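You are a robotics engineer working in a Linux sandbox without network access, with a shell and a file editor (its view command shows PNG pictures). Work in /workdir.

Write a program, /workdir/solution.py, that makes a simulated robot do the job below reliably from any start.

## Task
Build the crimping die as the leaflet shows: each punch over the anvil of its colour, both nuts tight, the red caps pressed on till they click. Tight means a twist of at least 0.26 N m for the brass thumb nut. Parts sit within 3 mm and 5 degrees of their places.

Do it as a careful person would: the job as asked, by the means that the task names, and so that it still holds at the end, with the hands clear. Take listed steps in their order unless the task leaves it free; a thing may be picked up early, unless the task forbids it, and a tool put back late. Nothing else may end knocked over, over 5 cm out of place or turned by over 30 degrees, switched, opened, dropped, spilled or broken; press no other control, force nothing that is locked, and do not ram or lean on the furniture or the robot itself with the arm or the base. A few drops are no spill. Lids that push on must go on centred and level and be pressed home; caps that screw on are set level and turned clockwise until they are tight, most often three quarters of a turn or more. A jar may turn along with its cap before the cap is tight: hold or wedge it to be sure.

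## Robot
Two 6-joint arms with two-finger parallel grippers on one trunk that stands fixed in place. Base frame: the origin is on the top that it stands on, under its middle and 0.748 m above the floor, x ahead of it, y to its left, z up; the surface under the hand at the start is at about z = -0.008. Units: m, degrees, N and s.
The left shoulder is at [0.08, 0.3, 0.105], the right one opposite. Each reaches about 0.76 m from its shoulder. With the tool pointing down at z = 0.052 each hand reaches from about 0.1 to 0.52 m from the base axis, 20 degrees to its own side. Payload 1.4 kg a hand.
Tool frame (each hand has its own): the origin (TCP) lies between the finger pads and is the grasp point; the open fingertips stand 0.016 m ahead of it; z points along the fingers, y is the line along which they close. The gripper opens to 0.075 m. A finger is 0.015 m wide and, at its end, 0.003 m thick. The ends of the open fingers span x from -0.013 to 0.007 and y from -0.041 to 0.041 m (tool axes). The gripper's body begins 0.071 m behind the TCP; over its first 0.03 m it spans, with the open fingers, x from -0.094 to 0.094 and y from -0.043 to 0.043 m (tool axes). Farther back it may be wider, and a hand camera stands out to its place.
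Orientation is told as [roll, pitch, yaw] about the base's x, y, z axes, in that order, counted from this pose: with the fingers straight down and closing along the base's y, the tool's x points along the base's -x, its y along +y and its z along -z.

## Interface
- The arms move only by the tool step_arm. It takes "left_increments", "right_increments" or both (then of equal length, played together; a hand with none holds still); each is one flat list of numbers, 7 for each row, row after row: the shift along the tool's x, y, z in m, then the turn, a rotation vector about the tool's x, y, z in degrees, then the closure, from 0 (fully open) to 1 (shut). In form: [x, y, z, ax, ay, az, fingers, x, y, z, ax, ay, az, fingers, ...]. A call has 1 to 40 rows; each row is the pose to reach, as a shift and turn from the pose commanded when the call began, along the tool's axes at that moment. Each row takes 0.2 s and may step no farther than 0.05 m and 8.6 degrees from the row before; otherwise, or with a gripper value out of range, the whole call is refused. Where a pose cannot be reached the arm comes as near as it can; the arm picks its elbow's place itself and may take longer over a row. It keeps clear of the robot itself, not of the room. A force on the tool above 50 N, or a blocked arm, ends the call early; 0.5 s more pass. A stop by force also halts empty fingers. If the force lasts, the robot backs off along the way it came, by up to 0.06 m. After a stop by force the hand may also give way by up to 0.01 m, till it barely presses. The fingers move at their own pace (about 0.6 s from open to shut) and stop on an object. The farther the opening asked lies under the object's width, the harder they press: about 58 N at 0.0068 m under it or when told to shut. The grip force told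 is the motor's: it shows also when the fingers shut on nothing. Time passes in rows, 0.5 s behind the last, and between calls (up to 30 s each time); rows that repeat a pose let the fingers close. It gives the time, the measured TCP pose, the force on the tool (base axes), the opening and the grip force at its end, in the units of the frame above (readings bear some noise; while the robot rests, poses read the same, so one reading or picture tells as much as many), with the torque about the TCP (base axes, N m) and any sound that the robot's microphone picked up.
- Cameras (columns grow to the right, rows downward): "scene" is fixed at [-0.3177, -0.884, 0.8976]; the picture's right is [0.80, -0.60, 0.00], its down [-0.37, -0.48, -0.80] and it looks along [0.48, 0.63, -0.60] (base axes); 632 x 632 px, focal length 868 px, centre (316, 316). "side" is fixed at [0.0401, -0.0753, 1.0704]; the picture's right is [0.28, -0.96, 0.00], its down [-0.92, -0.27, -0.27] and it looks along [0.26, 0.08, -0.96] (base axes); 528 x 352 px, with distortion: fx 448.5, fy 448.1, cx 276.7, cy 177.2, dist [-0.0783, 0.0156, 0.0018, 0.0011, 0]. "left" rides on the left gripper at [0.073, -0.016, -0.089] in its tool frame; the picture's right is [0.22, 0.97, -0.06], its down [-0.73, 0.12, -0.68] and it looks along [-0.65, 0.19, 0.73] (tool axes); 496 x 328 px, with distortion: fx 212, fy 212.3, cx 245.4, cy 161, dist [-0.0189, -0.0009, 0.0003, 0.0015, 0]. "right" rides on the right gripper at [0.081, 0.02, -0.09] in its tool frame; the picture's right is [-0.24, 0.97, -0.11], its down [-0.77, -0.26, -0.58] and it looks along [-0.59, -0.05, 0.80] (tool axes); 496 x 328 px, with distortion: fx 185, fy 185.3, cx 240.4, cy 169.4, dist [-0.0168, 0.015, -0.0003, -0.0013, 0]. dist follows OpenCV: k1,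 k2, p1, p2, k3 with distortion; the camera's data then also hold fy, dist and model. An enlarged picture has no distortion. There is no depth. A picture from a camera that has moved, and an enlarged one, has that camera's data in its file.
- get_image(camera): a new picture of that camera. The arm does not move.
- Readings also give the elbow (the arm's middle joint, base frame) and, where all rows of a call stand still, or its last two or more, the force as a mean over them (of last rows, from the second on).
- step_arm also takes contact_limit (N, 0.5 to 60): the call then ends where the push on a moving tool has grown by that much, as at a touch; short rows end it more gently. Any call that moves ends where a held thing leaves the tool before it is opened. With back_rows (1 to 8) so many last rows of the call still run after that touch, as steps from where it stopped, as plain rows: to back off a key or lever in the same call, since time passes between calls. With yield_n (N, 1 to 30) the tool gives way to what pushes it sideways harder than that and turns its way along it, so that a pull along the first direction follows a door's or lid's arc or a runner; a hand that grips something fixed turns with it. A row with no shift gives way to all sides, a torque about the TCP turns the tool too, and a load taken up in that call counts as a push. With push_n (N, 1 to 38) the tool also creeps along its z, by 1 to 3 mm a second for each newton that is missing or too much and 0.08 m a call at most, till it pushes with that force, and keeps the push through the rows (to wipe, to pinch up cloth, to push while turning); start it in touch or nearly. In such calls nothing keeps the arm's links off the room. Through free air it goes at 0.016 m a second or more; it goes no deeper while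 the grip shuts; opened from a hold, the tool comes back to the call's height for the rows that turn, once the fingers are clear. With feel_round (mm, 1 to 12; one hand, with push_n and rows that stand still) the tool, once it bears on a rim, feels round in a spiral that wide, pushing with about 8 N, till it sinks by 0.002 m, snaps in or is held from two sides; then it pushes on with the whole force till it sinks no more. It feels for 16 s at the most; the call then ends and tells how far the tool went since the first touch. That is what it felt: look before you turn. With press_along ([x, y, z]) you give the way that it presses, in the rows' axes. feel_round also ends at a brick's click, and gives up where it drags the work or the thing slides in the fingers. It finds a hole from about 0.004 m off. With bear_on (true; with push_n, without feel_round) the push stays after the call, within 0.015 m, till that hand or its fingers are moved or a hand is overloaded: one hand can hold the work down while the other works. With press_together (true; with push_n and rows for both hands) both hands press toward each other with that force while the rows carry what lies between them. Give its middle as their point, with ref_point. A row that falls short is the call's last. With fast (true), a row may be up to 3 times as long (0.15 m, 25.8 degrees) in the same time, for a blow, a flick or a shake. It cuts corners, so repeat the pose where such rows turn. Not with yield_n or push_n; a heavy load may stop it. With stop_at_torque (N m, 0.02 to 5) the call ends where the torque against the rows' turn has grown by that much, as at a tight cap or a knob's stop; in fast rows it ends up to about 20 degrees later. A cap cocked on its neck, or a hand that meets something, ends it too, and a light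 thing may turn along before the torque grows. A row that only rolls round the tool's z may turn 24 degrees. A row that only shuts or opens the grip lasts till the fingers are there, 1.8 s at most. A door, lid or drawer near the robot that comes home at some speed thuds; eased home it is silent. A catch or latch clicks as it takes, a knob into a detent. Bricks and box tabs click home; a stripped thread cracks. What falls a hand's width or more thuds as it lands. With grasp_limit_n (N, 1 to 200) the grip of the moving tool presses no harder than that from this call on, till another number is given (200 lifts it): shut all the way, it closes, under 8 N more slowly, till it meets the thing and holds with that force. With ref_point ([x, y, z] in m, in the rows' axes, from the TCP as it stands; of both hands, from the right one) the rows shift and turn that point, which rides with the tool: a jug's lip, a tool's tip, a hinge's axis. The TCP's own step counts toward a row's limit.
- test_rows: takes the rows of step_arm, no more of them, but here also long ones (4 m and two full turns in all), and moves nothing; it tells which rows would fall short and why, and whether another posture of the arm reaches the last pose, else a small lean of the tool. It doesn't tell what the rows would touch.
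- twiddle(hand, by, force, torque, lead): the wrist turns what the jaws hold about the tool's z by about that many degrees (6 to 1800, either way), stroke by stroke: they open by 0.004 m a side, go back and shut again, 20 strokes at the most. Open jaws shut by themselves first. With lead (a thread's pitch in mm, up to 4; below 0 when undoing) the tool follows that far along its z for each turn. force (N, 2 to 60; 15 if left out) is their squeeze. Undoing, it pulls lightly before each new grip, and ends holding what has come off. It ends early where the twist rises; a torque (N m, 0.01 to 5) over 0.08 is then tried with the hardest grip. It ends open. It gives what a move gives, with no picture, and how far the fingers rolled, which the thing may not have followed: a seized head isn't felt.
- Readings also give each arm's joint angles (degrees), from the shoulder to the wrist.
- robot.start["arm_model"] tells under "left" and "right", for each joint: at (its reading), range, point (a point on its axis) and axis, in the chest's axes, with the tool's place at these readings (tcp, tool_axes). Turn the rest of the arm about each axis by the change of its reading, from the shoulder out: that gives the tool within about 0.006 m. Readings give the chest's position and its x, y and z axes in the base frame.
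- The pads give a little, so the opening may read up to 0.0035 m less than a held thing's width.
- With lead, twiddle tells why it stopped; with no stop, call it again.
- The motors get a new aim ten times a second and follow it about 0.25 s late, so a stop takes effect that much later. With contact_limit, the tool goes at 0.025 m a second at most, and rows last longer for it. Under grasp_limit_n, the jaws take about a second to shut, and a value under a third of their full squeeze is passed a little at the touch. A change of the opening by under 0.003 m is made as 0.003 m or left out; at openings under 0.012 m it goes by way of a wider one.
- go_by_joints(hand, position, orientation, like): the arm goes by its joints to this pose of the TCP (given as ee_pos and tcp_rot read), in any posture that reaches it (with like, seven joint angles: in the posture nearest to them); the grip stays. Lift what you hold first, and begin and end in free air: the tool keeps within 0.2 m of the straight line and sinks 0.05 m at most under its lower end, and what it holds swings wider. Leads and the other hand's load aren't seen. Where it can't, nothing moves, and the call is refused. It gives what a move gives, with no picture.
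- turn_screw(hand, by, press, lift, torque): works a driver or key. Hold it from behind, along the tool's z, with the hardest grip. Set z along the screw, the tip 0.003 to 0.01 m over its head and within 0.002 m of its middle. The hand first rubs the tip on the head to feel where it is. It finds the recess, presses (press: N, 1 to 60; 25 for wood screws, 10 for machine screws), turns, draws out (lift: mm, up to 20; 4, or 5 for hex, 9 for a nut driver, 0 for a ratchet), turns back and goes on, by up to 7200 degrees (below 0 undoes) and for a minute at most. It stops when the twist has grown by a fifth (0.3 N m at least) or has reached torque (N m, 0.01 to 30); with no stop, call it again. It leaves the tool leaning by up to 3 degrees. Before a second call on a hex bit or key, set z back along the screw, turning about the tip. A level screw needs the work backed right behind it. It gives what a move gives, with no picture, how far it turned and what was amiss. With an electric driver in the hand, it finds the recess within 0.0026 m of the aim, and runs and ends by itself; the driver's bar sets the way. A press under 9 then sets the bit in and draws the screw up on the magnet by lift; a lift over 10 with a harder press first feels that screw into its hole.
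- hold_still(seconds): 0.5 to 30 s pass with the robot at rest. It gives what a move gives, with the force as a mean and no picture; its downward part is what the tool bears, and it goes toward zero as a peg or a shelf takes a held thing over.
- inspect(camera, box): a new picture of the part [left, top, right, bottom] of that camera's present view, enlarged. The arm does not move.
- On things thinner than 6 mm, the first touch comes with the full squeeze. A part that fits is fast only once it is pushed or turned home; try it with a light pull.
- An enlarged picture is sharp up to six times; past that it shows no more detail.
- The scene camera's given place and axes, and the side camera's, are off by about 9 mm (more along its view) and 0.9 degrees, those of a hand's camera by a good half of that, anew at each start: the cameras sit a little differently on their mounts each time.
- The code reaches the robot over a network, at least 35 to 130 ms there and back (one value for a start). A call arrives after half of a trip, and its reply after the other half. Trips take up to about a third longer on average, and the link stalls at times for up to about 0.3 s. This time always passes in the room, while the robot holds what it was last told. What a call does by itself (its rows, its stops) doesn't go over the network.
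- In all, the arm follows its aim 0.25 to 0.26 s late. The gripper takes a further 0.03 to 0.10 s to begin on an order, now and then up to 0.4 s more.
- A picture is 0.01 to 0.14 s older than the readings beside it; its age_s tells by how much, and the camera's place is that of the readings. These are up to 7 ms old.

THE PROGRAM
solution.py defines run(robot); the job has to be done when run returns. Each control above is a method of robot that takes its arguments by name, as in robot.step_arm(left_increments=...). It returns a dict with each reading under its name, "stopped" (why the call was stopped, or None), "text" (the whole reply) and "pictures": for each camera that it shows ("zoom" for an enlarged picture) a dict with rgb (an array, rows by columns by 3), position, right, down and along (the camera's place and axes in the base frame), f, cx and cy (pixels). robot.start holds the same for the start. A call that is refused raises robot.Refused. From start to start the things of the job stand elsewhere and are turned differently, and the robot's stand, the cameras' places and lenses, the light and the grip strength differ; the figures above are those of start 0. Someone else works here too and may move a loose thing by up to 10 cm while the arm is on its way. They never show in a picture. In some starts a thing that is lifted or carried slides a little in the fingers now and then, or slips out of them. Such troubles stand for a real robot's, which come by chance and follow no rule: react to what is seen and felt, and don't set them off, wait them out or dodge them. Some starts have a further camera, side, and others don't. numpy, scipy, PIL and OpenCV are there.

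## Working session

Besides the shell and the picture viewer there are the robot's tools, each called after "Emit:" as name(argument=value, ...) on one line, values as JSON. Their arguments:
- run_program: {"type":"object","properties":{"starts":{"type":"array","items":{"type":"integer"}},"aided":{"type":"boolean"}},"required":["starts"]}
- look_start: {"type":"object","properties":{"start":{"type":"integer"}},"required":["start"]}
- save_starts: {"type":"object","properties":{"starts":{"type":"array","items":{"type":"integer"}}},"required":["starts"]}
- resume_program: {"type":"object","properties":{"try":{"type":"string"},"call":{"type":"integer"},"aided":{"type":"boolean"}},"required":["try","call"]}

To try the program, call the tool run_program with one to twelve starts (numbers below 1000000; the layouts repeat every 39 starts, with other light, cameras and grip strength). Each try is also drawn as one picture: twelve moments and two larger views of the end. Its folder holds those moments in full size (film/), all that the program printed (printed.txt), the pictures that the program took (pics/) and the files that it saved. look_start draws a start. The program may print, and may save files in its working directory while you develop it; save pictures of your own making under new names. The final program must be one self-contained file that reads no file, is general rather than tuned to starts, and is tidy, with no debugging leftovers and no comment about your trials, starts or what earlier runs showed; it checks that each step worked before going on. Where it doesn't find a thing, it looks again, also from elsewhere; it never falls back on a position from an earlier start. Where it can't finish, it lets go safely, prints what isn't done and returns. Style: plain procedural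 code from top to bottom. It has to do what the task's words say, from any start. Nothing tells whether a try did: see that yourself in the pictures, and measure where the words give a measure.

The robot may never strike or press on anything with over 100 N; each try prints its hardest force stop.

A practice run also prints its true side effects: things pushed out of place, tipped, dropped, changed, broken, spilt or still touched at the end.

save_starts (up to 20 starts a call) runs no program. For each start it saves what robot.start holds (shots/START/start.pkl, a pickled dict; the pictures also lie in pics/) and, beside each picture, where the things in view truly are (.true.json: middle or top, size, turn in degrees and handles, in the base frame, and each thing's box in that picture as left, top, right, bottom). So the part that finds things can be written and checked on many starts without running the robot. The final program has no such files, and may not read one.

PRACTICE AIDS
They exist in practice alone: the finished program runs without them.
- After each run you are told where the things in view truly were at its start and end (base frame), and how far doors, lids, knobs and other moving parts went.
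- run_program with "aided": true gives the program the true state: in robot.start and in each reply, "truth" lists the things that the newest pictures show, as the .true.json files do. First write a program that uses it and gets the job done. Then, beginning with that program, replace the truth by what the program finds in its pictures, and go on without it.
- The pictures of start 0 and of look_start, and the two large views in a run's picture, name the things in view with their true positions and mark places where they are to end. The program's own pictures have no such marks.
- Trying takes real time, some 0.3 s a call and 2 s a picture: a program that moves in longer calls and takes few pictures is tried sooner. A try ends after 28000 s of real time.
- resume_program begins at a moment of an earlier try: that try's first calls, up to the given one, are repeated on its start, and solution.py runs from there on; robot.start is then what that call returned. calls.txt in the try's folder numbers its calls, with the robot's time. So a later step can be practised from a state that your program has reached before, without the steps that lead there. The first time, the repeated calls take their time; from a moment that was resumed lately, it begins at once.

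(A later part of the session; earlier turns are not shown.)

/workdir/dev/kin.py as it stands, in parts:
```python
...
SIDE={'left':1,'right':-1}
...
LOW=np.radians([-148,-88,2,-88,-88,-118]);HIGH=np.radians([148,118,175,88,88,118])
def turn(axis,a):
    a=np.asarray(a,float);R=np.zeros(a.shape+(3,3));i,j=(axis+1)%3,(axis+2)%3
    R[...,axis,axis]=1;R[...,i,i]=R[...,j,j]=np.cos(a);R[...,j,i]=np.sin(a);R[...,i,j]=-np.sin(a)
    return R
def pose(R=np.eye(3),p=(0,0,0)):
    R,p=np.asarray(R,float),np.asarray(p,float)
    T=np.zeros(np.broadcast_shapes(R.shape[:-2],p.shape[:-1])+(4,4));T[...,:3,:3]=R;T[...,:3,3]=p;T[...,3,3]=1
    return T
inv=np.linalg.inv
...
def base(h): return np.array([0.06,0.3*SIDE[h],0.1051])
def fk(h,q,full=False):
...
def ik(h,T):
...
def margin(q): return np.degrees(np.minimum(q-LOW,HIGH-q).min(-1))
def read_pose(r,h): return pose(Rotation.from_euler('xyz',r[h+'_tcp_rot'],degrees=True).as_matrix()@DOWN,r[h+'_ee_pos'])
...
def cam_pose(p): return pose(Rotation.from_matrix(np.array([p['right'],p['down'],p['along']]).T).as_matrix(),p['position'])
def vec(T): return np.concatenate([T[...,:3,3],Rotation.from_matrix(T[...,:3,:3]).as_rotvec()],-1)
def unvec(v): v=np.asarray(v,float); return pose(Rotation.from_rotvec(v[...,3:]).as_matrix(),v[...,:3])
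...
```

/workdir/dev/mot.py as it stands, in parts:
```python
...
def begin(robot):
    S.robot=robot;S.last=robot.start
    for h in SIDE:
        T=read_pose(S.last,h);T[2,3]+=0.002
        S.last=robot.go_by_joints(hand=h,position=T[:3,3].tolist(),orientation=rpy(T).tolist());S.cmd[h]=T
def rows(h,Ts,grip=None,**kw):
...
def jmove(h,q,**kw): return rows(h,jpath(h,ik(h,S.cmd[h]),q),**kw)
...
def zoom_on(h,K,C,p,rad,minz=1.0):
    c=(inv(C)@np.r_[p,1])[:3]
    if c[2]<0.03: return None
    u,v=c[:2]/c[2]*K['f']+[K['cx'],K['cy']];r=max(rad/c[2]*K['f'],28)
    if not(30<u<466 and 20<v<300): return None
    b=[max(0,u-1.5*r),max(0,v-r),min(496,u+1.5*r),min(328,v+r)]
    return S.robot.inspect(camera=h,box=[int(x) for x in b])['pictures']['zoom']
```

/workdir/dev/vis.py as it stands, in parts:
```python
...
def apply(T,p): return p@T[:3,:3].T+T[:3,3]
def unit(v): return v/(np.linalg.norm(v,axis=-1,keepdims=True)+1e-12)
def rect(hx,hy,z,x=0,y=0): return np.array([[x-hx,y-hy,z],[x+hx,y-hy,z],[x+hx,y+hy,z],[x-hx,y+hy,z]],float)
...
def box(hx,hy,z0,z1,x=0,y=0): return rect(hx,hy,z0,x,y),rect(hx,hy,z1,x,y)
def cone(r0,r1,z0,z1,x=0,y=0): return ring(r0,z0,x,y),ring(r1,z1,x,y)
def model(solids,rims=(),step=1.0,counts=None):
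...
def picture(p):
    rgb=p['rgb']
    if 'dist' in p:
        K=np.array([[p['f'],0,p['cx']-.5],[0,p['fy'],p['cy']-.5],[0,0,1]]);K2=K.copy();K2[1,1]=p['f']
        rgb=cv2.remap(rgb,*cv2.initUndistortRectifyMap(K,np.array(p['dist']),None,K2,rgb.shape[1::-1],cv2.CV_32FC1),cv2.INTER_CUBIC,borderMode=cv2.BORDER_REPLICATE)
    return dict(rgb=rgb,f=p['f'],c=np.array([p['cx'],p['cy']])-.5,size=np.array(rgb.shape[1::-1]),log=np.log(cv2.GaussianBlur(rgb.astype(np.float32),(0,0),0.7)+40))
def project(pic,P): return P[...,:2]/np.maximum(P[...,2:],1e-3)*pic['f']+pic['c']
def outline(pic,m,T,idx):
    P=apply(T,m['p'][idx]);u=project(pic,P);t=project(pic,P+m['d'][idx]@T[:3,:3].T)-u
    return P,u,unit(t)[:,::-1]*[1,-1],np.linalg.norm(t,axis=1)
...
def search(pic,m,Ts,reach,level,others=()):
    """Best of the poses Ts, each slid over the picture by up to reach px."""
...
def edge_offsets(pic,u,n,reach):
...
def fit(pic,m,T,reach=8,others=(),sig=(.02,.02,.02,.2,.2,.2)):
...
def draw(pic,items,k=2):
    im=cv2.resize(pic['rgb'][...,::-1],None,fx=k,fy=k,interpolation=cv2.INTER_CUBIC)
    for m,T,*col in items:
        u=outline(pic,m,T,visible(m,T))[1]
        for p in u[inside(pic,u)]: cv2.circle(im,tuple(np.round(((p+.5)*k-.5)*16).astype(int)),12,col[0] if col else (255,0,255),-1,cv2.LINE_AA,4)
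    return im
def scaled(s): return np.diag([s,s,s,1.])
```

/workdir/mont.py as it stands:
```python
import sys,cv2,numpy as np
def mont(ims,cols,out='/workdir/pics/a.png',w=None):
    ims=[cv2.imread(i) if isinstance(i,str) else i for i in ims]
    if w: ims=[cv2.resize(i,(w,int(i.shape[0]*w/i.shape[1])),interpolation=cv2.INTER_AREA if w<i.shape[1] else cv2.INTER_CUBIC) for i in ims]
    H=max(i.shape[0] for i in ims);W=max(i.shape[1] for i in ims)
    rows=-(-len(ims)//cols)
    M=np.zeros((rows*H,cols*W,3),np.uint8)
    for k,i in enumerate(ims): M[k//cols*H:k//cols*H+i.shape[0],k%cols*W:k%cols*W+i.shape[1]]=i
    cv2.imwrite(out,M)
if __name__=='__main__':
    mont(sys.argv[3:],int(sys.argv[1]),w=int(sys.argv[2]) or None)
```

View /workdir/pics/a.png

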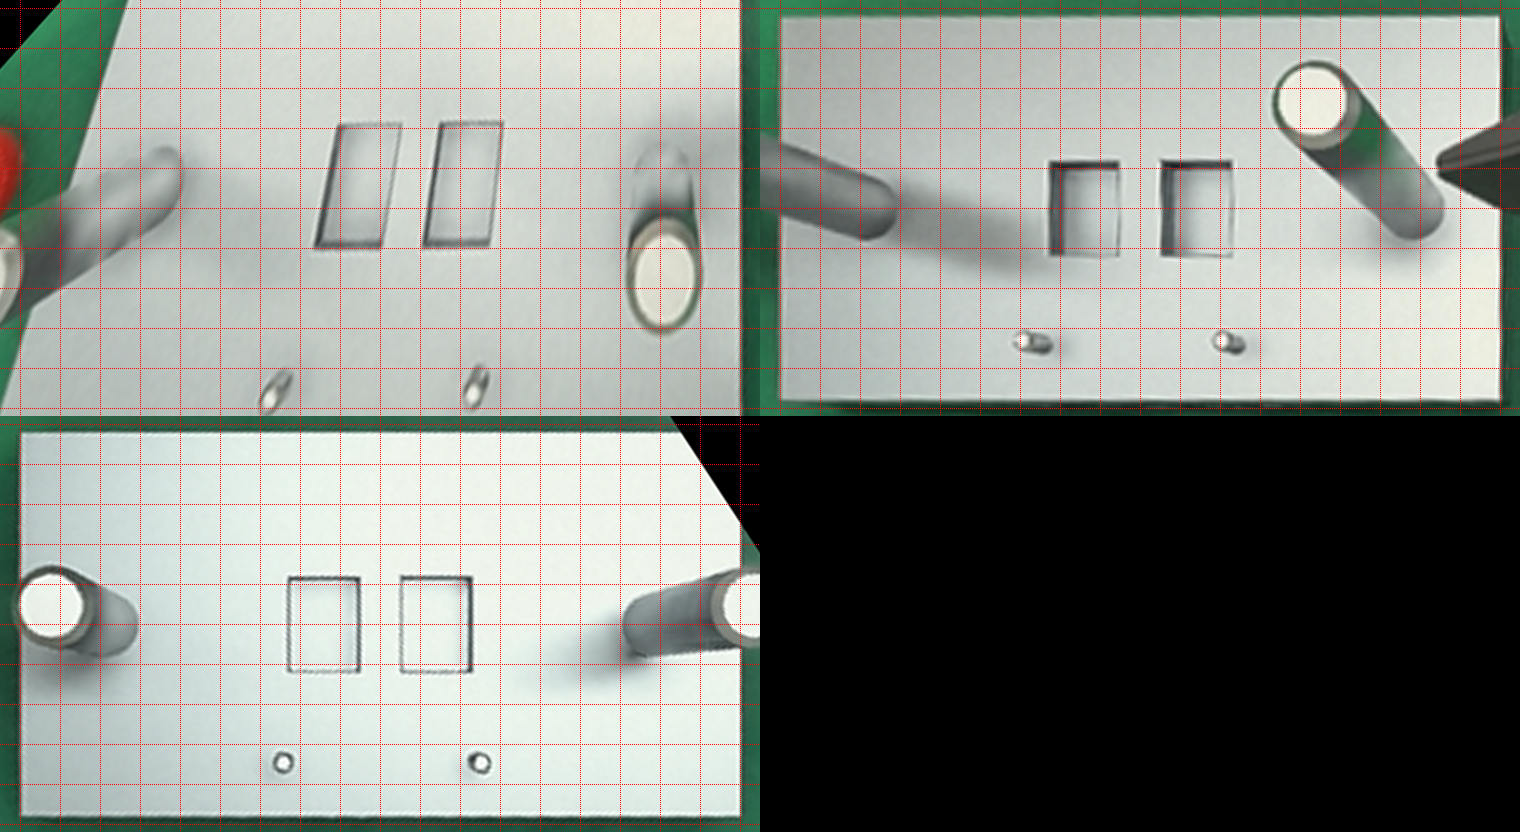

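```bash
cd /workdir/dev && cat > geo.py <<'E'
from vis import *
def refine(build,par,views,free=None,its=3,reach=5,sig=(.02,.02,.02,.2,.2,.2),psig=2.0):
    """views: list of [pic,T,others]; joint fit of shape parameters with free poses"""
    par=dict(par);free=free or list(par)
    for it in range(its):
        m=build(par,None);dm=[(build({**par,k:par[k]+.01},m['counts'])['p']-m['p'])/.01 for k in free]
        A=np.eye(len(free))/psig**2;b=np.zeros(len(free));qs=[]
        for v in views:
            pic=v[0];F=fit(pic,m,v[1],reach,v[2] if len(v)>2 else (),sig);T=v[1]=F['T'];idx=F['idx'];qs.append(F['q'])
            P,u,n,L=outline(pic,m,T,idx)
            G=np.c_[n,-(n*P[:,:2]).sum(1)/P[:,2]]*pic['f']/P[:,2:]@T[:3,:3]
            off,w=edge_offsets(pic,u,n,reach);W=w*np.minimum(L/8,1)/(1+(off/(.3*reach))**2)**2
            J=np.c_[G,np.cross(m['p'][idx],G)];K=np.stack([(G*x[idx]).sum(1) for x in dm],1)
            Hi=inv((J.T*W)@J+np.diag(1/np.square(sig)));B=(K.T*W)@J
            A+=(K.T*W)@K-B@Hi@B.T;b+=(K.T*W)@off-B@Hi@((J.T*W)@off)
        x=np.linalg.solve(A,b)
        for k,dx in zip(free,x): par[k]+=dx
    sd=np.sqrt(np.diag(inv(A)))
    print('q %.2f'%np.mean(qs),' '.join('%s=%.2f(%.2f)'%(k,par[k],s) for k,s in zip(free,sd)))
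    return par
def shoe(p,counts=None):
    s=[box(90,p['hy'],0,p['h'])];r=[]
    for g in(-1,1):
        s+=[cone(p['r'],p['r'],p['h'],p['zc'],g*p['px']),cone(p['r'],p['rt'],p['zc'],p['zt'],g*p['px']),cone(p['nr'],p['nr'],p['h'],p['nz'],g*p['nx'],p['ny']),cone(p['nr'],p['nrt'],p['nz'],p['nzt'],g*p['nx'],p['ny'])]
        r+=[rect(p['kx'],p['ky'],p['h'],g*p['kc'])]
    return model(s,r,2,counts)
SH=dict(hy=48,h=18,r=8,rt=6,zc=98,zt=100,px=68,nr=2.5,nrt=1.5,nz=26,nzt=28,nx=24,ny=-34,kx=8.8,ky=11.8,kc=14)
E
cat > t2.py <<'E'
from geo import *
import pickle,sys,time;sys.path.insert(0,'..')
from mont import mont
m=shoe(SH);out={}
for st in (0,3,15):
    d=pickle.load(open(f'../runs/005_start{st}/data.pkl','rb'));D=d['D']
    t=[t for t in d['start']['truth'] if t['name']=='die shoe'][0];s=t['size'][0]/.18
    W=pose(turn(2,np.radians(t['yaw'])),t['centre'][:2]+[t['foot_top_z'][0]])@scaled(s)
    V=[];I=[];t0=time.time();qs=[]
    for i,x in enumerate(D):
        if not x['zoom']: continue
        pic=picture(x['zoom']);C=cam_pose(x['zoom'])
        sc,T=search(pic,m,[inv(C)@W@pose(turn(2,a)) for a in np.radians([-4,0,4])],70,2)
        F=fit(pic,m,T,14,sig=(.01,.01,.01,.01,.01,.01));F=fit(pic,m,F['T'],6);qs.append(round(F['q'],2).item())
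        if F['q']>.5: V.append([pic,F['T']]);I.append(i)
    print(sorted(qs)[::6],len(V),time.time()-t0)
    p=refine(shoe,SH,V,reach=4,its=2);p=refine(shoe,p,V,reach=2.5,its=2)
    out[st]=dict(W=W,s=s,obs=[dict(i=i,h=D[i]['h'],r=D[i]['r'],cmd=D[i]['cmd'],C=cam_pose(D[i]['zoom']),T=v[1],A=fit(v[0],shoe(p),v[1],2.5)['A']) for i,v in zip(I,V)])
pickle.dump(out,open('obs.pkl','wb'))
mont([draw(v[0],[(shoe(p),v[1])],1.7) for v in V[5:45:20]],2)
E
time python3 t2.py
```

```text
[0.32, 0.73, 0.76, 0.78, 0.79, 0.8, 0.81, 0.82, 0.83, 0.85, 0.86, 0.88] 69 3.8925015926361084
q 0.84 hy=47.99(0.02) h=18.52(0.08) r=7.96(0.01) rt=6.04(0.02) zc=97.18(0.11) zt=99.37(0.11) px=68.17(0.02) nr=2.38(0.03) nrt=1.35(0.06) nz=26.63(0.12) nzt=27.63(0.16) nx=24.09(0.04) ny=-34.04(0.04) kx=8.88(0.03) ky=11.85(0.03) kc=14.04(0.03)
q 0.85 hy=47.98(0.02) h=19.22(0.08) r=7.97(0.01) rt=6.04(0.02) zc=97.79(0.10) zt=99.97(0.11) px=68.17(0.03) nr=2.39(0.03) nrt=1.33(0.06) nz=27.40(0.11) nzt=28.28(0.17) nx=24.08(0.05) ny=-34.05(0.04) kx=8.85(0.03) ky=11.83(0.04) kc=14.04(0.03)
[0.38, 0.71, 0.76, 0.8, 0.81, 0.82, 0.83, 0.85, 0.85, 0.86, 0.87, 0.88] 71 3.9120519161224365
q 0.86 hy=47.98(0.02) h=19.32(0.06) r=7.96(0.01) rt=6.03(0.02) zc=98.20(0.08) zt=100.31(0.08) px=68.24(0.02) nr=2.47(0.03) nrt=1.35(0.07) nz=27.57(0.11) nzt=28.47(0.15) nx=24.07(0.04) ny=-34.07(0.05) kx=9.06(0.03) ky=11.86(0.04) kc=14.05(0.03)
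q 0.87 hy=48.00(0.02) h=19.56(0.05) r=7.96(0.01) rt=6.03(0.02) zc=98.33(0.08) zt=100.43(0.08) px=68.26(0.02) nr=2.51(0.03) nrt=1.32(0.07) nz=28.01(0.10) nzt=28.67(0.17) nx=24.09(0.04) ny=-34.09(0.05) kx=9.07(0.03) ky=11.86(0.04) kc=14.06(0.03)
[0.21, 0.33, 0.41, 0.51, 0.59, 0.72, 0.78, 0.79, 0.82, 0.84, 0.86, 0.87] 55 3.9409027099609375
q 0.80 hy=47.95(0.02) h=18.53(0.10) r=7.93(0.01) rt=6.04(0.03) zc=97.39(0.13) zt=99.59(0.13) px=68.14(0.03) nr=2.30(0.04) nrt=1.32(0.09) nz=26.60(0.15) nzt=27.67(0.20) nx=24.07(0.06) ny=-33.98(0.05) kx=8.96(0.03) ky=11.95(0.04) kc=14.04(0.04)
q 0.81 hy=47.94(0.02) h=19.00(0.11) r=7.93(0.01) rt=6.04(0.03) zc=97.66(0.14) zt=99.88(0.14) px=68.18(0.03) nr=2.27(0.05) nrt=1.31(0.10) nz=27.13(0.16) nzt=27.98(0.23) nx=24.09(0.07) ny=-34.01(0.06) kx=8.95(0.04) ky=11.94(0.04) kc=14.05(0.04)
real	0m23.383s
user	0m23.292s
sys	0m0.320s
```

View /workdir/pics/a.png

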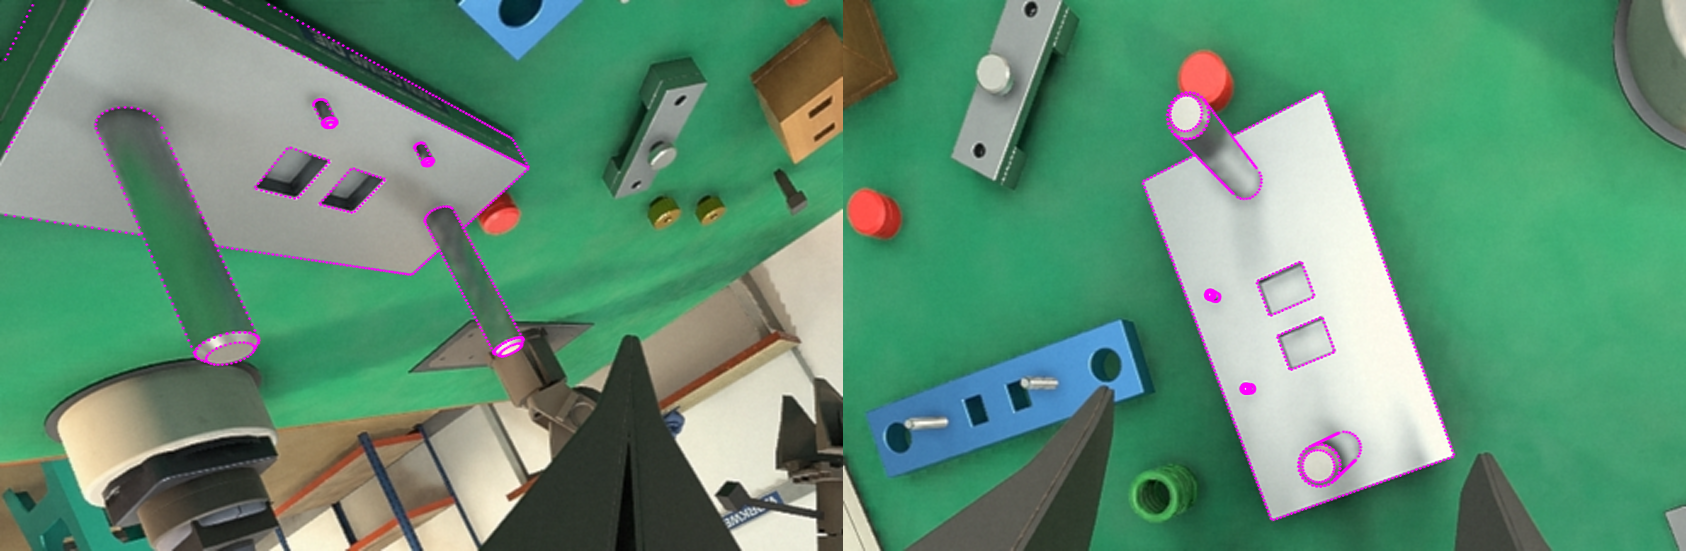

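```bash
cd /workdir/dev && sed -i "s/^SH=.*/SH=dict(hy=47.85,h=20,r=7.96,rt=6,zc=98,zt=100,px=68,nr=2.45,nrt=1.35,nz=28,nzt=29,nx=24,ny=-34,kx=8.9,ky=11.85,kc=14)/; s/box(90,p/box(89.8,p/" geo.py && sed -i "s/if F\['q'\]>.5/if F['q']>.68/; s/    p=refine.*/    p=refine(shoe,SH,V,reach=2.5,its=3)/" t2.py && python3 t2.py && cat > t3.py <<'E'
from geo import *
import pickle
from scipy.optimize import least_squares
np.set_printoptions(suppress=True,linewidth=170,precision=2)
O=pickle.load(open('obs.pkl','rb'))
U=np.array([1e3]*3+[57.3]*3)
def grav(h,q):
    T,S,E,P,W,R1,R4=fk(h,q,True);G=W+T[:,:3,2]*0.06;y=R1[...,1]
    def tq(ax,o,ms): return sum(m*(np.cross(p-o,[0,0,-1.])*ax).sum(1) for m,p in ms)
    ms=[(0.8,G),(0.4,W),(0.7,P),(1.2,E)]
    return np.stack([0*q[:,0],tq(y,S,ms),tq(y,E,ms[:3]),tq(y,P,ms[:2]),tq(R4[...,0],W,ms[:1]),tq(T[:,:3,2],W,[(1,W+T[:,:3,0]*.02)])],1)
for st,o in O.items():
  for h in SIDE:
    ob=[x for x in o['obs'] if x['h']==h]
    Tr=np.array([read_pose(x['r'],h) for x in ob]);q=ik(h,Tr);Ct=np.array([o['W']@inv(x['T']) for x in ob]);Cr=np.array([x['C'] for x in ob]);qc=ik(h,np.array([x['cmd'] for x in ob]))
    Xs=inv(Tr)@Cr;X=unvec(vec(Xs).mean(0))
    e=vec(inv(Tr)@Ct@inv(X))*U;print(st,h,len(ob),'raw',e.mean(0),e.std(0),'Xsd',(vec(Xs)*U).std(0),'track',np.degrees(q-qc).std(0))
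    g=grav(h,q)
    for name,n in (('rigid',12),('offs',16),('scale',17),('sag',22),('gain',28)):
        def res(x):
            x=np.r_[x,np.zeros(40)]
            qq=q+np.r_[0,x[12:16],0]+g*np.r_[0,x[17:22]]+(q-q.mean(0))*x[22:28]
            C2=Ct.copy();C2[:,:3,3]=o['W'][:3,3]+(Ct[:,:3,3]-o['W'][:3,3])*(1+x[16])
            return (vec(inv(unvec(x[:6])@fk(h,qq))@C2@inv(X)@inv(unvec(x[6:12])))*U*[1,1,1,3,3,3]).ravel()
        r=least_squares(res,np.zeros(n),loss='soft_l1')
        print('  ',name,r.fun.reshape(-1,6).std(0)/[1,1,1,3,3,3],*(( r.x[:6]*U,r.x[6:12]*U,np.degrees(r.x[12:])) if name in('sag',) else ()))
E
python3 t3.py
```

```text
[0.33, 0.75, 0.77, 0.81, 0.83, 0.84, 0.85, 0.85, 0.87, 0.88, 0.89, 0.92] 69 3.8361144065856934
q 0.85 hy=47.86(0.02) h=19.63(0.07) r=7.95(0.01) rt=6.02(0.02) zc=98.01(0.10) zt=100.17(0.10) px=68.02(0.03) nr=2.44(0.03) nrt=1.33(0.06) nz=27.88(0.11) nzt=28.70(0.16) nx=24.01(0.05) ny=-34.00(0.04) kx=8.83(0.03) ky=11.81(0.04) kc=14.01(0.03)
[0.29, 0.74, 0.84, 0.86, 0.88, 0.88, 0.89, 0.89, 0.9, 0.91, 0.93, 0.94] 67 3.8042871952056885
q 0.89 hy=47.89(0.02) h=19.62(0.05) r=7.95(0.01) rt=6.02(0.03) zc=98.18(0.08) zt=100.27(0.08) px=68.11(0.02) nr=2.51(0.03) nrt=1.32(0.07) nz=28.09(0.10) nzt=28.77(0.17) nx=24.04(0.04) ny=-34.02(0.05) kx=9.03(0.03) ky=11.84(0.04) kc=14.03(0.03)
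[0.24, 0.36, 0.4, 0.49, 0.62, 0.77, 0.8, 0.83, 0.85, 0.85, 0.87, 0.9] 44 3.761042594909668
q 0.85 hy=47.82(0.02) h=20.09(0.12) r=7.93(0.01) rt=6.03(0.03) zc=98.50(0.15) zt=100.71(0.15) px=68.04(0.03) nr=2.40(0.05) nrt=1.29(0.10) nz=28.34(0.17) nzt=29.04(0.27) nx=23.99(0.07) ny=-34.07(0.06) kx=8.91(0.04) ky=11.89(0.05) kc=14.02(0.04)
0 left 34 raw [ 2.6  -9.28  3.08  0.65 -1.16 -4.09] [5.94 4.59 3.68 1.52 1.78 0.67] Xsd [0.17 0.15 0.14 0.05 0.05 0.03] track [0.24 0.25 0.28 0.27 0.31 0.29]
   rigid [2.9  2.81 4.47 1.05 1.08 0.6 ]
   offs [0.48 0.31 0.32 0.12 0.09 0.11]
   scale [0.47 0.31 0.32 0.12 0.09 0.11]
   sag [0.45 0.26 0.27 0.07 0.07 0.08] [-0.82  4.42 -4.18  0.19 -0.88  1.33] [ 2.79 -4.23  8.24 -0.25 -0.09 -3.72] [ 0.25 -0.78 -0.85 -3.44  0.04  0.37  0.49  3.42  9.   -2.09]
   gain [0.44 0.27 0.25 0.07 0.07 0.08]
0 right 35 raw [ 1.75 -4.41  7.6   0.39  1.53 -1.4 ] [4.28 5.97 2.48 1.94 1.07 1.37] Xsd [0.16 0.16 0.13 0.04 0.04 0.03] track [0.25 0.24 0.32 0.28 0.25 0.3 ]
   rigid [2.51 2.72 3.68 0.73 0.77 0.57]
   offs [0.45 0.43 0.45 0.1  0.08 0.12]
   scale [0.46 0.41 0.43 0.1  0.08 0.12]
   sag [0.43 0.35 0.33 0.07 0.07 0.12] [14.28 -1.77 -3.55 -0.07 -0.81  0.49] [-1.84 -1.45  3.47  0.57 -0.07 -1.  ] [-0.25  0.25  2.74  0.13 -0.02  0.49  0.98  3.01  8.66 -0.28]
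   gain [0.43 0.35 0.32 0.06 0.06 0.1 ]
3 left 36 raw [ 0.94  8.07 -0.43 -0.55  0.68 -2.86] [1.96 3.67 0.97 0.62 0.56 0.18] Xsd [0.13 0.16 0.16 0.05 0.04 0.03] track [0.29 0.35 0.57 0.53 0.29 0.36]
   rigid [0.66 0.86 0.81 0.17 0.17 0.15]
   offs [0.5  0.45 0.35 0.1  0.08 0.13]
   scale [0.47 0.46 0.36 0.1  0.08 0.13]
   sag [0.42 0.42 0.27 0.09 0.07 0.09] [ 3.52  1.26 -0.84  0.18 -0.61  0.36] [-3.04  8.16  0.05 -0.22 -0.05 -2.51] [-0.19  0.18  0.26  0.24  0.06  0.39  0.89  2.54  3.65 -6.86]
   gain [0.39 0.43 0.27 0.08 0.06 0.08]
3 right 31 raw [ 6.35 -7.87 -2.4   2.45  1.78  0.36] [7.66 6.14 3.26 2.1  2.09 1.29] Xsd [0.13 0.18 0.15 0.06 0.07 0.04] track [0.29 0.27 0.32 0.27 0.22 0.42]
   rigid [1.94 3.59 3.38 0.88 0.94 0.51]
   offs [0.44 0.4  0.36 0.16 0.1  0.16]
   scale [0.44 0.4  0.35 0.16 0.1  0.16]
   sag [0.38 0.32 0.22 0.07 0.09 0.1 ] [19.36 -1.37 -3.07  0.24 -1.22  0.61] [ 5.91 -2.23 -4.06  0.49 -0.01 -0.31] [ 0.21  0.3   3.91 -0.16 -0.05  0.62  0.79  7.51 11.88 -2.66]
   gain [0.36 0.31 0.24 0.07 0.09 0.09]
15 left 20 raw [-1.24 -0.07 -6.17  1.28 -2.34  2.96] [11.47  8.83  3.66  3.61  2.    1.63] Xsd [0.15 0.16 0.15 0.06 0.06 0.04] track [0.2  0.28 0.29 0.24 0.23 0.31]
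   rigid [3.24 3.88 5.08 0.93 0.86 0.79]
   offs [0.42 0.33 0.44 0.1  0.08 0.13]
   scale [0.39 0.34 0.44 0.1  0.08 0.13]
   sag [0.41 0.31 0.33 0.08 0.08 0.13] [-16.93   1.69  -0.32   0.27  -0.57   0.72] [-0.47  8.22 -4.51 -0.32  0.51  0.76] [-0.49 -0.21 -5.31 -2.79  0.14  0.44  1.    2.19  8.25  3.17]
   gain [0.4  0.3  0.31 0.09 0.08 0.1 ]
15 right 24 raw [  4.75   1.46 -12.75   0.61   0.91   1.03] [4.35 3.89 1.38 1.66 1.22 0.51] Xsd [0.16 0.15 0.14 0.04 0.05 0.03] track [0.18 0.21 0.27 0.28 0.24 0.26]
   rigid [1.49 1.68 2.46 0.4  0.45 0.25]
   offs [0.46 0.41 0.24 0.12 0.11 0.1 ]
   scale [0.46 0.4  0.23 0.12 0.11 0.1 ]
   sag [0.37 0.27 0.21 0.09 0.08 0.1 ] [11.43 -1.11  0.16  0.17 -1.24  0.18] [  4.09   3.15 -12.12   0.05   0.12   0.02] [ 0.55  0.34  2.03 -0.11  0.06  0.4   0.51  6.67  7.69 -0.65]
   gain [0.32 0.26 0.2  0.09 0.08 0.08]
```

```bash
cd /workdir/dev && cat > t4.py <<'E'
exec(open('t3.py').read().split("for st,o in")[0])
sets=[]
for st,o in O.items():
  for h in SIDE:
    ob=[x for x in o['obs'] if x['h']==h]
    Tr=np.array([read_pose(x['r'],h) for x in ob]);q=ik(h,Tr);Ct=np.array([o['W']@inv(x['T']) for x in ob]);Cr=np.array([x['C'] for x in ob])
    sets.append((h,q,Ct,unvec(vec(inv(Tr)@Cr).mean(0)),grav(h,q),q-ik(h,np.array([x['cmd'] for x in ob]))))
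def arms(h,q):
    T,S,E,P,W,R1,R4=fk(h,q,True);G=W+T[:,:3,2]*0.04;x=R1[...,0]
    return np.stack([0*q[:,0],((P-S)*x).sum(1),((W-E)*x).sum(1),((G-P)*x).sum(1),(np.cross(G-W,[0,0,-1.])*R4[...,0]).sum(1),0*q[:,0]],1)
for mode in ('none','simple','tanh','fric'):
  def res(x):
    R=[];c=x[-18:]
    for k,(h,q,Ct,X,g,e) in enumerate(sets):
        y=x[16*k:16*k+16];qq=q+np.r_[0,y[12:16],0];g=arms(h,q)
        if mode!='none': qq=qq+g*c[:6]
        if mode in('tanh','fric'): qq=qq+np.tanh(g/.003)*c[6:12]*[0,0,0,1,1,1]
        if mode=='fric': qq=qq+e*c[12:]
        R.append((vec(inv(pose(p=base(h))@unvec(y[:6])@pose(p=-base(h))@fk(h,qq))@Ct@inv(X)@inv(unvec(y[6:12])))*U*[1,1,1,3,3,3]).ravel())
    return np.concatenate(R+[x[:-18].reshape(-1,16)[:,3:5].ravel()*57*10,c*.1])
  r=least_squares(res,np.zeros(16*6+18),loss='soft_l1')
  print(mode,r.fun[:-30].reshape(-1,6).std(0)/[1,1,1,3,3,3],np.degrees(r.x[-18:-6]),r.x[-6:])
  if mode=='simple': print(r.x[:-18].reshape(-1,16)*np.r_[U,U,[57.3]*4])
E
python3 t4.py
cat > cal.py <<'E'
from mot import *
from geo import *
from scipy.optimize import least_squares
PRI=np.r_[.012,.012,.01,np.radians([.15,.15,1]),.007,.007,.008,np.radians([.6,.6,3,.7,.7,4,3])]
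S.cal={h:np.zeros(16) for h in SIDE};S.X={};S.obs=[];S.s=1.
def sag(h,q):
    T,S_,E,P,W,R1,R4=fk(h,q,True);G=W+T[...,:3,2]*0.04;x=R1[...,0]
    return np.stack([0*q[...,0],((P-S_)*x).sum(-1),((W-E)*x).sum(-1),((G-P)*x).sum(-1),(np.cross(G-W,[0,0,-1.])*R4[...,0]).sum(-1),0*q[...,0]],-1)*np.radians([0,1.2,1.5,4,9,0])
def mount(h,c): return pose(p=base(h)+[0,0,.006])@unvec(c[:6])@pose(p=-base(h))
def camera(h,q,c=None):
    c=S.cal[h] if c is None else c
    return mount(h,c)@fk(h,q+np.r_[0,c[12:],0]+sag(h,q))@unvec(c[6:12])@S.X[h]
def joints_for_cam(h,C):
    c=S.cal[h];q=ik(h,inv(mount(h,c))@C@inv(unvec(c[6:12])@S.X[h]))-np.r_[0,c[12:],0]
    return q-sag(h,q)
def flat(v): return pose(turn(2,v[2]),[v[0],v[1],0])
def adjust():
    hs=np.array([o[0] for o in S.obs]);q=np.array([o[1] for o in S.obs]);C=inv(np.array([o[2] for o in S.obs]))
    def res(x):
        R=[x[:16]/PRI,x[16:32]/PRI,[(x[32]-.98)/.03]];Cs=C.copy();Cs[:,:3,3]*=x[32]
        for k,h in enumerate(SIDE):
            if (hs==h).any(): R.append((vec(S.X[h]@inv(camera(h,q[hs==h],x[16*k:16*k+16]))@flat(x[33:])@Cs[hs==h]@inv(S.X[h]))/np.r_[[.0005]*3,[.002]*3]).ravel())
        return np.concatenate(R)
    r=least_squares(res,np.r_[S.cal['left'],S.cal['right'],S.s,S.shoe],loss='soft_l1',f_scale=2,x_scale=.01)
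    S.cal={'left':r.x[:16],'right':r.x[16:32]};S.s=r.x[32];S.shoe=r.x[33:]
    return r.fun[33:].std()
def qnow(h): return ik(h,read_pose(S.last,h))
home=lambda a:np.radians([a,-25,110,60,0,0])
def safe(h,qs,zmin=.14):
    T,_,E,P,W,_,_=fk(h,qs,True);pts=np.stack([T[:,:3,3],(T@S.X[h])[:,:3,3],W,P],1)
    return (pts[...,2]>zmin).all() and (pts[...,0]<0.43).all() and (np.hypot(pts[...,0]+.03,pts[...,1])>0.17).all() and (np.hypot(pts[...,0]-.06,pts[...,1]-.3*SIDE[h])>0.12).all() and (pts[...,1]*SIDE[h]>-0.12).all()
def calibrate(robot):
    begin(robot);rng=np.random.default_rng(1);m=shoe(SH)
    t=[t for t in robot.start['truth'] if t['name']=='die shoe'][0];S.shoe=np.r_[t['centre'][:2],np.radians(t['yaw'])]
    for h in SIDE:
        S.X[h]=inv(read_pose(robot.start,h))@cam_pose(robot.start['pictures'][h])
        jmove(h,np.radians([0,0,95,80,0,0]));jmove(h,home(0));jmove(h,home(40*SIDE[h]))
    for h in SIDE:
        K=robot.start['pictures'][h];jmove(h,home(-20*SIDE[h]));n=0
        while n<10:
            q=rng.uniform(LOW+.05,HIGH-.05,(2000,6));q[:,4]*=.6;q[:,0]=rng.uniform(-1.6,.5,2000)*SIDE[h];q[:,5]=np.clip(-2+n*.44+rng.normal(0,.5,2000),-2,2)
            C=camera(h,q);p=np.r_[S.shoe[:2],.04];c=(inv(C)@np.r_[p,1])[:,:3]
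            ok=(c[:,2]>.14)&(c[:,2]<.38)&(abs(c[:,0]/c[:,2])<.6)&(c[:,1]/c[:,2]<-.05)&(c[:,1]/c[:,2]>-.5)&(C[:,2,3]<.38)
            for qq in q[ok]:
                if safe(h,np.linspace(ik(h,S.cmd[h]),qq,30)):
                    jmove(h,qq);rows(h,[S.cmd[h]]);C=camera(h,qnow(h));pic=picture(zoom_on(h,K,C,p,.115));n+=1
                    sc,T=search(pic,m,[inv(C)@flat(S.shoe+[0,0,a])@scaled(S.s) for a in np.radians([-8,-4,0,4,8])],80,2)
                    F=fit(pic,m,T,14,sig=(.01,)*6);F=fit(pic,m,F['T'],6)
                    if F['q']>.65: S.obs.append((h,qnow(h),scaled(1/S.s)@F['T']));print(h,round(F['q'],2),round(adjust(),2),end=';')
                    break
        jmove(h,home(-20*SIDE[h]));jmove(h,home(40*SIDE[h]))
    print(S.s,S.shoe)
E
cat > ../solution.py <<'E'
import sys; sys.path.insert(0,'/workdir/dev')
from cal import *
import pickle
def run(robot):
    calibrate(robot);rng=np.random.default_rng(1);D=[];FG=[];G=[]
    tr=robot.start['truth']
    sh=[t for t in tr if t['name']=='die shoe'][0]
    Wt=flat(S.shoe)@inv(pose(turn(2,np.radians(sh['yaw'])),sh['centre'][:2]+[sh['foot_top_z'][0]]))
    for h in SIDE:
        K=robot.start['pictures'][h];jmove(h,home(0))
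        for t in tr:
            if t['name'] in('die shoe','leaflet') or t['centre'][1]*SIDE[h]<0: continue
            p=apply(Wt,np.array(t['centre']))
            for n in range(3):
                q=rng.uniform(LOW+.05,HIGH-.05,(20000,6));q[:,4]*=.6;q[:,0]=rng.uniform(-1.6,1,20000)*SIDE[h]
                C=camera(h,q);c=(inv(C)@np.r_[p,1])[:,:3];el=np.degrees(np.arcsin((C[:,2,3]-p[2])/np.linalg.norm(c,axis=1)))
                ok=(c[:,2]>.1)&(c[:,2]<.45)&(abs(c[:,0]/c[:,2])<.6)&(c[:,1]/c[:,2]<-.15)&(c[:,1]/c[:,2]>-.5)&(abs(el-[25,45,70][n])<8)
                for qq in q[ok][np.argsort(c[ok,2])]:
                    if safe(h,np.linspace(ik(h,S.cmd[h]),qq,30),.125):
                        jmove(h,qq);rows(h,[S.cmd[h]]);C=camera(h,qnow(h))
                        D.append(dict(t=t,W=Wt@pose(turn(2,np.radians(t['yaw'])),t['centre'][:2]+[t['foot_top_z'][0]]),C=C,zoom=zoom_on(h,K,C,p,max(t['size'])*.55+.01)));break
        jmove(h,home(0))
        jmove(h,np.radians([20*SIDE[h],0,100,85,0,0]))
        for g in (0,.3,.6,.8,1):
            rows(h,[S.cmd[h]]*3,grip=g)
            FG.append(dict(h=h,w=S.last[h+'_width'],zoom=zoom_on(h,K,S.X[h],[0,0,-.003],.045 if g<.5 else .028),full=robot.get_image(camera=h)['pictures'][h]))
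        rows(h,[S.cmd[h]],grip=0)
        if h=='right':
            P=robot.start['pictures']['scene'];p=np.array([.3,-.33,.17]);v=unit(p-P['position'])
            for ax,sg in((0,-1),(1,1),(1,-1),(0,1)):
                z=unit(np.array([0,0,-1.])+v*v[2])
                for a in np.radians([0,20,-20,40,-40,60,-60,90,-90]):
                    zz=Rotation.from_rotvec(v*a).apply(z)
                    R=np.c_[v*sg,np.cross(zz,v*sg),zz] if ax==0 else np.c_[np.cross(v*sg,zz),v*sg,zz]
                    q=joints_for_cam(h,pose(R,p)@inv(unvec(np.r_[S.cal[h][6:9]*0,0,0,0]))@S.X[h])
                    if margin(q)>2 and safe(h,np.linspace(home(0),q,30),.1):
                        jmove(h,home(0));jmove(h,q);rows(h,[S.cmd[h]]);C=cam_pose(P)
                        for off,rad in((-.1,.19),(-.025,.06)):
                            c=apply(inv(C),p+zz*off);u=c[:2]/c[2]*P['f']+316;r=rad/c[2]*P['f']
                            G.append(dict(ax=ax,T=inv(C)@pose(R,p),zoom=robot.inspect(camera='scene',box=[int(x) for x in np.clip(np.r_[u-r,u+r],0,632)])['pictures']['zoom']))
                        break
        jmove(h,home(0));jmove(h,home(40*SIDE[h]))
    pickle.dump(dict(start=robot.start,D=D,FG=FG,G=G,s=S.s,cal=S.cal,X=S.X),open('data.pkl','wb'))
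E
```

```text
none [0.5  0.44 0.35 0.13 0.11 0.13] [0. 0. 0. 0. 0. 0. 0. 0. 0. 0. 0. 0.] [0. 0. 0. 0. 0. 0.]
simple [0.46 0.38 0.3  0.1  0.1  0.11] [-0.    1.16  1.25  5.    6.68  0.    0.    0.    0.    0.    0.    0.  ] [0. 0. 0. 0. 0. 0.]
[[ -9.93   5.29  -2.66   0.22  -0.71   1.34   2.66  -4.2    8.17  -0.26  -0.1   -3.68   0.11  -0.96  -0.88  -3.37]
 [ 14.5   -1.23  -1.62  -0.12  -0.57   0.45  -1.87  -1.43   3.4    0.6   -0.08  -1.07  -0.37   0.45   2.55   0.07]
 [ -0.04   1.16   1.32   0.08  -0.48   0.39  -3.15   8.12   0.7   -0.24  -0.05  -2.39  -0.23   0.32   0.15   0.31]
 [ 19.29  -1.36  -3.91  -0.01  -0.72   0.55   6.17  -2.23  -4.71   0.56   0.06  -0.37  -0.11   0.03   4.08  -0.26]
 [-23.03   1.01   1.74   0.17  -0.16   0.83  -0.67   8.42  -4.04  -0.36   0.5    0.99  -0.66  -0.13  -5.32  -2.56]
 [  9.39  -0.84  -0.24  -0.05  -0.54   0.21   4.     3.12 -12.47   0.07   0.11   0.03  -0.11   0.05   2.18  -0.27]]
tanh [0.45 0.37 0.3  0.09 0.09 0.1 ] [ 0.    1.14  1.06  3.86  1.07 -0.    0.    0.   -0.    0.12  0.12  0.  ] [0. 0. 0. 0. 0. 0.]
fric [0.41 0.37 0.3  0.09 0.09 0.09] [ 0.    1.04  1.17  3.54  1.51  0.   -0.   -0.    0.    0.12  0.13 -0.  ] [ 0.17 -0.01  0.02  0.02 -0.03  0.05]
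```

Emit:
run_program(starts=[0,15], aided=true)

```text
start 0: the program ran to its end; ended at 258 s after 215 calls; force stops 0; side effects: none; picture: runs/006_start0/film.png
truly, at the start (base frame, m): die shoe middle [0.282, -0.013, 0.043], turned -95.0 degrees; black anvil middle [0.314, 0.403, 0.008], turned -134.0 degrees; black punch middle [0.437, -0.226, 0.013], turned 137.0 degrees; gold anvil middle [0.374, 0.22, 0.008], turned -53.0 degrees; gold punch middle [0.535, -0.215, 0.013], turned -7.0 degrees; white terminal guide middle [0.308, 0.192, 0.001], turned -68.0 degrees; stop collar middle [0.141, 0.14, 0.001], turned 162.0 degrees; green die spring middle [0.238, 0.181, 0.009], turned 164.0 degrees; stop collar middle [0.177, 0.069, 0.001], turned -36.0 degrees; green die spring middle [0.27, 0.114, 0.009], turned 8.0 degrees; blue punch plate middle [0.383, -0.074, 0.013], turned 84.0 degrees; clamp bridge middle [0.371, -0.415, 0.006], turned -62.0 degrees; brass thumb nut middle [0.321, 0.114, 0.001], turned -58.0 degrees; red pillar cap middle [0.144, -0.069, -0.001], turned 71.0 degrees; brass thumb nut middle [0.242, -0.207, 0.001], turned -78.0 degrees; red pillar cap middle [0.259, -0.137, -0.001], turned 137.0 degrees
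truly, at the end (base frame, m): die shoe middle [0.282, -0.013, 0.043], turned -95.0 degrees; black anvil middle [0.314, 0.403, 0.008], turned -134.0 degrees; black punch middle [0.437, -0.226, 0.013], turned 137.0 degrees; gold anvil middle [0.374, 0.22, 0.008], turned -53.0 degrees; gold punch middle [0.535, -0.215, 0.013], turned -7.0 degrees; white terminal guide middle [0.308, 0.192, 0.001], turned -68.0 degrees; stop collar middle [0.141, 0.14, 0.001], turned 162.0 degrees; green die spring middle [0.238, 0.181, 0.009], turned 164.0 degrees; stop collar middle [0.177, 0.069, 0.001], turned -36.0 degrees; green die spring middle [0.27, 0.114, 0.009], turned 8.0 degrees; blue punch plate middle [0.383, -0.074, 0.013], turned 84.0 degrees; clamp bridge middle [0.371, -0.415, 0.006], turned -62.0 degrees; brass thumb nut middle [0.321, 0.114, 0.001], turned -58.0 degrees; red pillar cap middle [0.144, -0.069, -0.001], turned 71.0 degrees; brass thumb nut middle [0.242, -0.207, 0.001], turned -78.0 degrees; red pillar cap middle [0.259, -0.137, -0.001], turned 137.0 degrees
left 0.89 0.02;left 0.82 0.39;left 0.88 0.4;left 0.79 0.44;left 0.85 0.48;left 0.85 0.51;left 0.89 0.72;left 0.86 0.83;left 0.89 0.85;left 0.74 0.84;right 0.9 0.8;right 0.74 0.8;right 0.76 0.78;right 0.85 0.85;right 0.85 0.87;right 0.85 0.88;right 0.82 0.88;right 0.88 0.89;right 0.85 0.9;right 0.92 0.89;1.0232724126213444 [ 0.27929517 -0.01918219 -1.67881208]

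start 15: the program ran to its end; ended at 250 s after 218 calls; force stops 0; side effects: none; picture: runs/006_start15/film.png
truly, at the start (base frame, m): die shoe middle [0.226, 0.035, 0.049], turned 88.0 degrees; black anvil middle [0.368, 0.165, 0.015], turned 177.0 degrees; black punch middle [0.359, -0.365, 0.019], turned 171.0 degrees; gold anvil middle [0.407, 0.282, 0.015], turned -101.0 degrees; gold punch middle [0.456, 0.114, 0.019], turned 74.0 degrees; white terminal guide middle [0.214, 0.395, 0.008], turned 110.0 degrees; stop collar middle [0.316, 0.146, 0.008], turned -103.0 degrees; green die spring middle [0.492, 0.319, 0.016], turned -81.0 degrees; stop collar middle [0.174, 0.239, 0.008], turned 32.0 degrees; green die spring middle [0.325, 0.088, 0.016], turned 90.0 degrees; blue punch plate middle [0.396, 0.008, 0.02], turned 174.0 degrees; clamp bridge middle [0.318, -0.134, 0.013], turned 39.0 degrees; brass thumb nut middle [0.277, -0.242, 0.008], turned -57.0 degrees; red pillar cap middle [0.225, -0.089, 0.006], turned -7.0 degrees; brass thumb nut middle [0.299, -0.304, 0.008], turned -171.0 degrees; red pillar cap middle [0.426, -0.118, 0.006], turned -2.0 degrees
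truly, at the end (base frame, m): die shoe middle [0.226, 0.035, 0.049], turned 88.0 degrees; black anvil middle [0.368, 0.165, 0.015], turned 177.0 degrees; black punch middle [0.359, -0.365, 0.019], turned 171.0 degrees; gold anvil middle [0.407, 0.282, 0.015], turned -101.0 degrees; gold punch middle [0.456, 0.114, 0.019], turned 74.0 degrees; white terminal guide middle [0.214, 0.395, 0.008], turned 110.0 degrees; stop collar middle [0.316, 0.146, 0.008], turned -103.0 degrees; green die spring middle [0.492, 0.319, 0.016], turned -81.0 degrees; stop collar middle [0.174, 0.239, 0.008], turned 32.0 degrees; green die spring middle [0.325, 0.088, 0.016], turned 90.0 degrees; blue punch plate middle [0.396, 0.008, 0.02], turned 174.0 degrees; clamp bridge middle [0.318, -0.134, 0.013], turned 39.0 degrees; brass thumb nut middle [0.277, -0.242, 0.008], turned -57.0 degrees; red pillar cap middle [0.225, -0.089, 0.006], turned -7.0 degrees; brass thumb nut middle [0.299, -0.304, 0.008], turned -171.0 degrees; red pillar cap middle [0.426, -0.118, 0.006], turned -2.0 degrees
left 0.82 0.02;left 0.91 0.2;left 0.81 0.42;left 0.91 0.55;left 0.84 0.61;left 0.87 0.71;left 0.88 0.72;left 0.87 0.85;left 0.8 0.83;left 0.85 0.9;right 0.83 0.86;right 0.86 0.88;right 0.86 0.86;right 0.81 0.87;right 0.88 0.84;right 0.84 0.82;right 0.93 0.83;right 0.88 0.81;right 0.7 0.85;right 0.86 0.87;0.997081842030793 [0.23332212 0.03201675 1.5208636 ]
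```

```bash
cd /workdir/dev && cat > t5.py <<'E'
from geo import *
import pickle,sys,time;sys.path.insert(0,'..')
from mont import mont
d=pickle.load(open('../runs/006_start0/data.pkl','rb'))
ims=[];print(len(d['G']),[ (k,v.round(4)) for k,v in d['cal'].items()])
for k,g in enumerate(d['G']):
    pic=picture(g['zoom']);big=k%2==0
    st=.7 if big else .22
    a=np.arange(500)*st+(-200 if big and g['ax']==1 else -175 if big else -75 if g['ax']==1 else -55);z=np.arange(500)*st+(-315 if big else -85)
    A,Z=np.meshgrid(a,z);P=np.stack([A,A*0,Z] if g['ax']==1 else [A*0,A,Z],-1)*1e-3
    u=project(pic,apply(g['T'],P)).astype(np.float32)
    im=cv2.remap(pic['rgb'][...,::-1],u[...,0],u[...,1],cv2.INTER_CUBIC);im=(255*(im/255.)**.7).astype(np.uint8)
    gs=50 if big else 10
    for v in range(-300,301,gs):
        i=int(round((v-a[0])/st));j=int(round((v-z[0])/st))
        if 0<=i<500: im[::4,i]=(0,0,255);cv2.putText(im,str(v),(i,10),0,.35,(0,255,255))
        if 0<=j<500: im[j,::4]=(0,0,255);cv2.putText(im,str(v),(0,j),0,.35,(0,255,255))
    ims.append(im)
mont(ims[::2]+ims[1::2],len(ims)//2)
E
python3 t5.py
```

```text
4 [('left', array([-0.0058,  0.0029, -0.0003,  0.0028, -0.0116,  0.0043,  0.0028,
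       -0.0043,  0.0073, -0.0056, -0.0033, -0.0618, -0.0003, -0.0129,
       -0.018 , -0.0602])), ('right', array([ 0.0058, -0.0029, -0.0013,  0.0009, -0.0115, -0.0126, -0.0015,
       -0.0017,  0.0034,  0.0092, -0.0031, -0.0195, -0.0029, -0.0016,
        0.0508, -0.0015]))]
```

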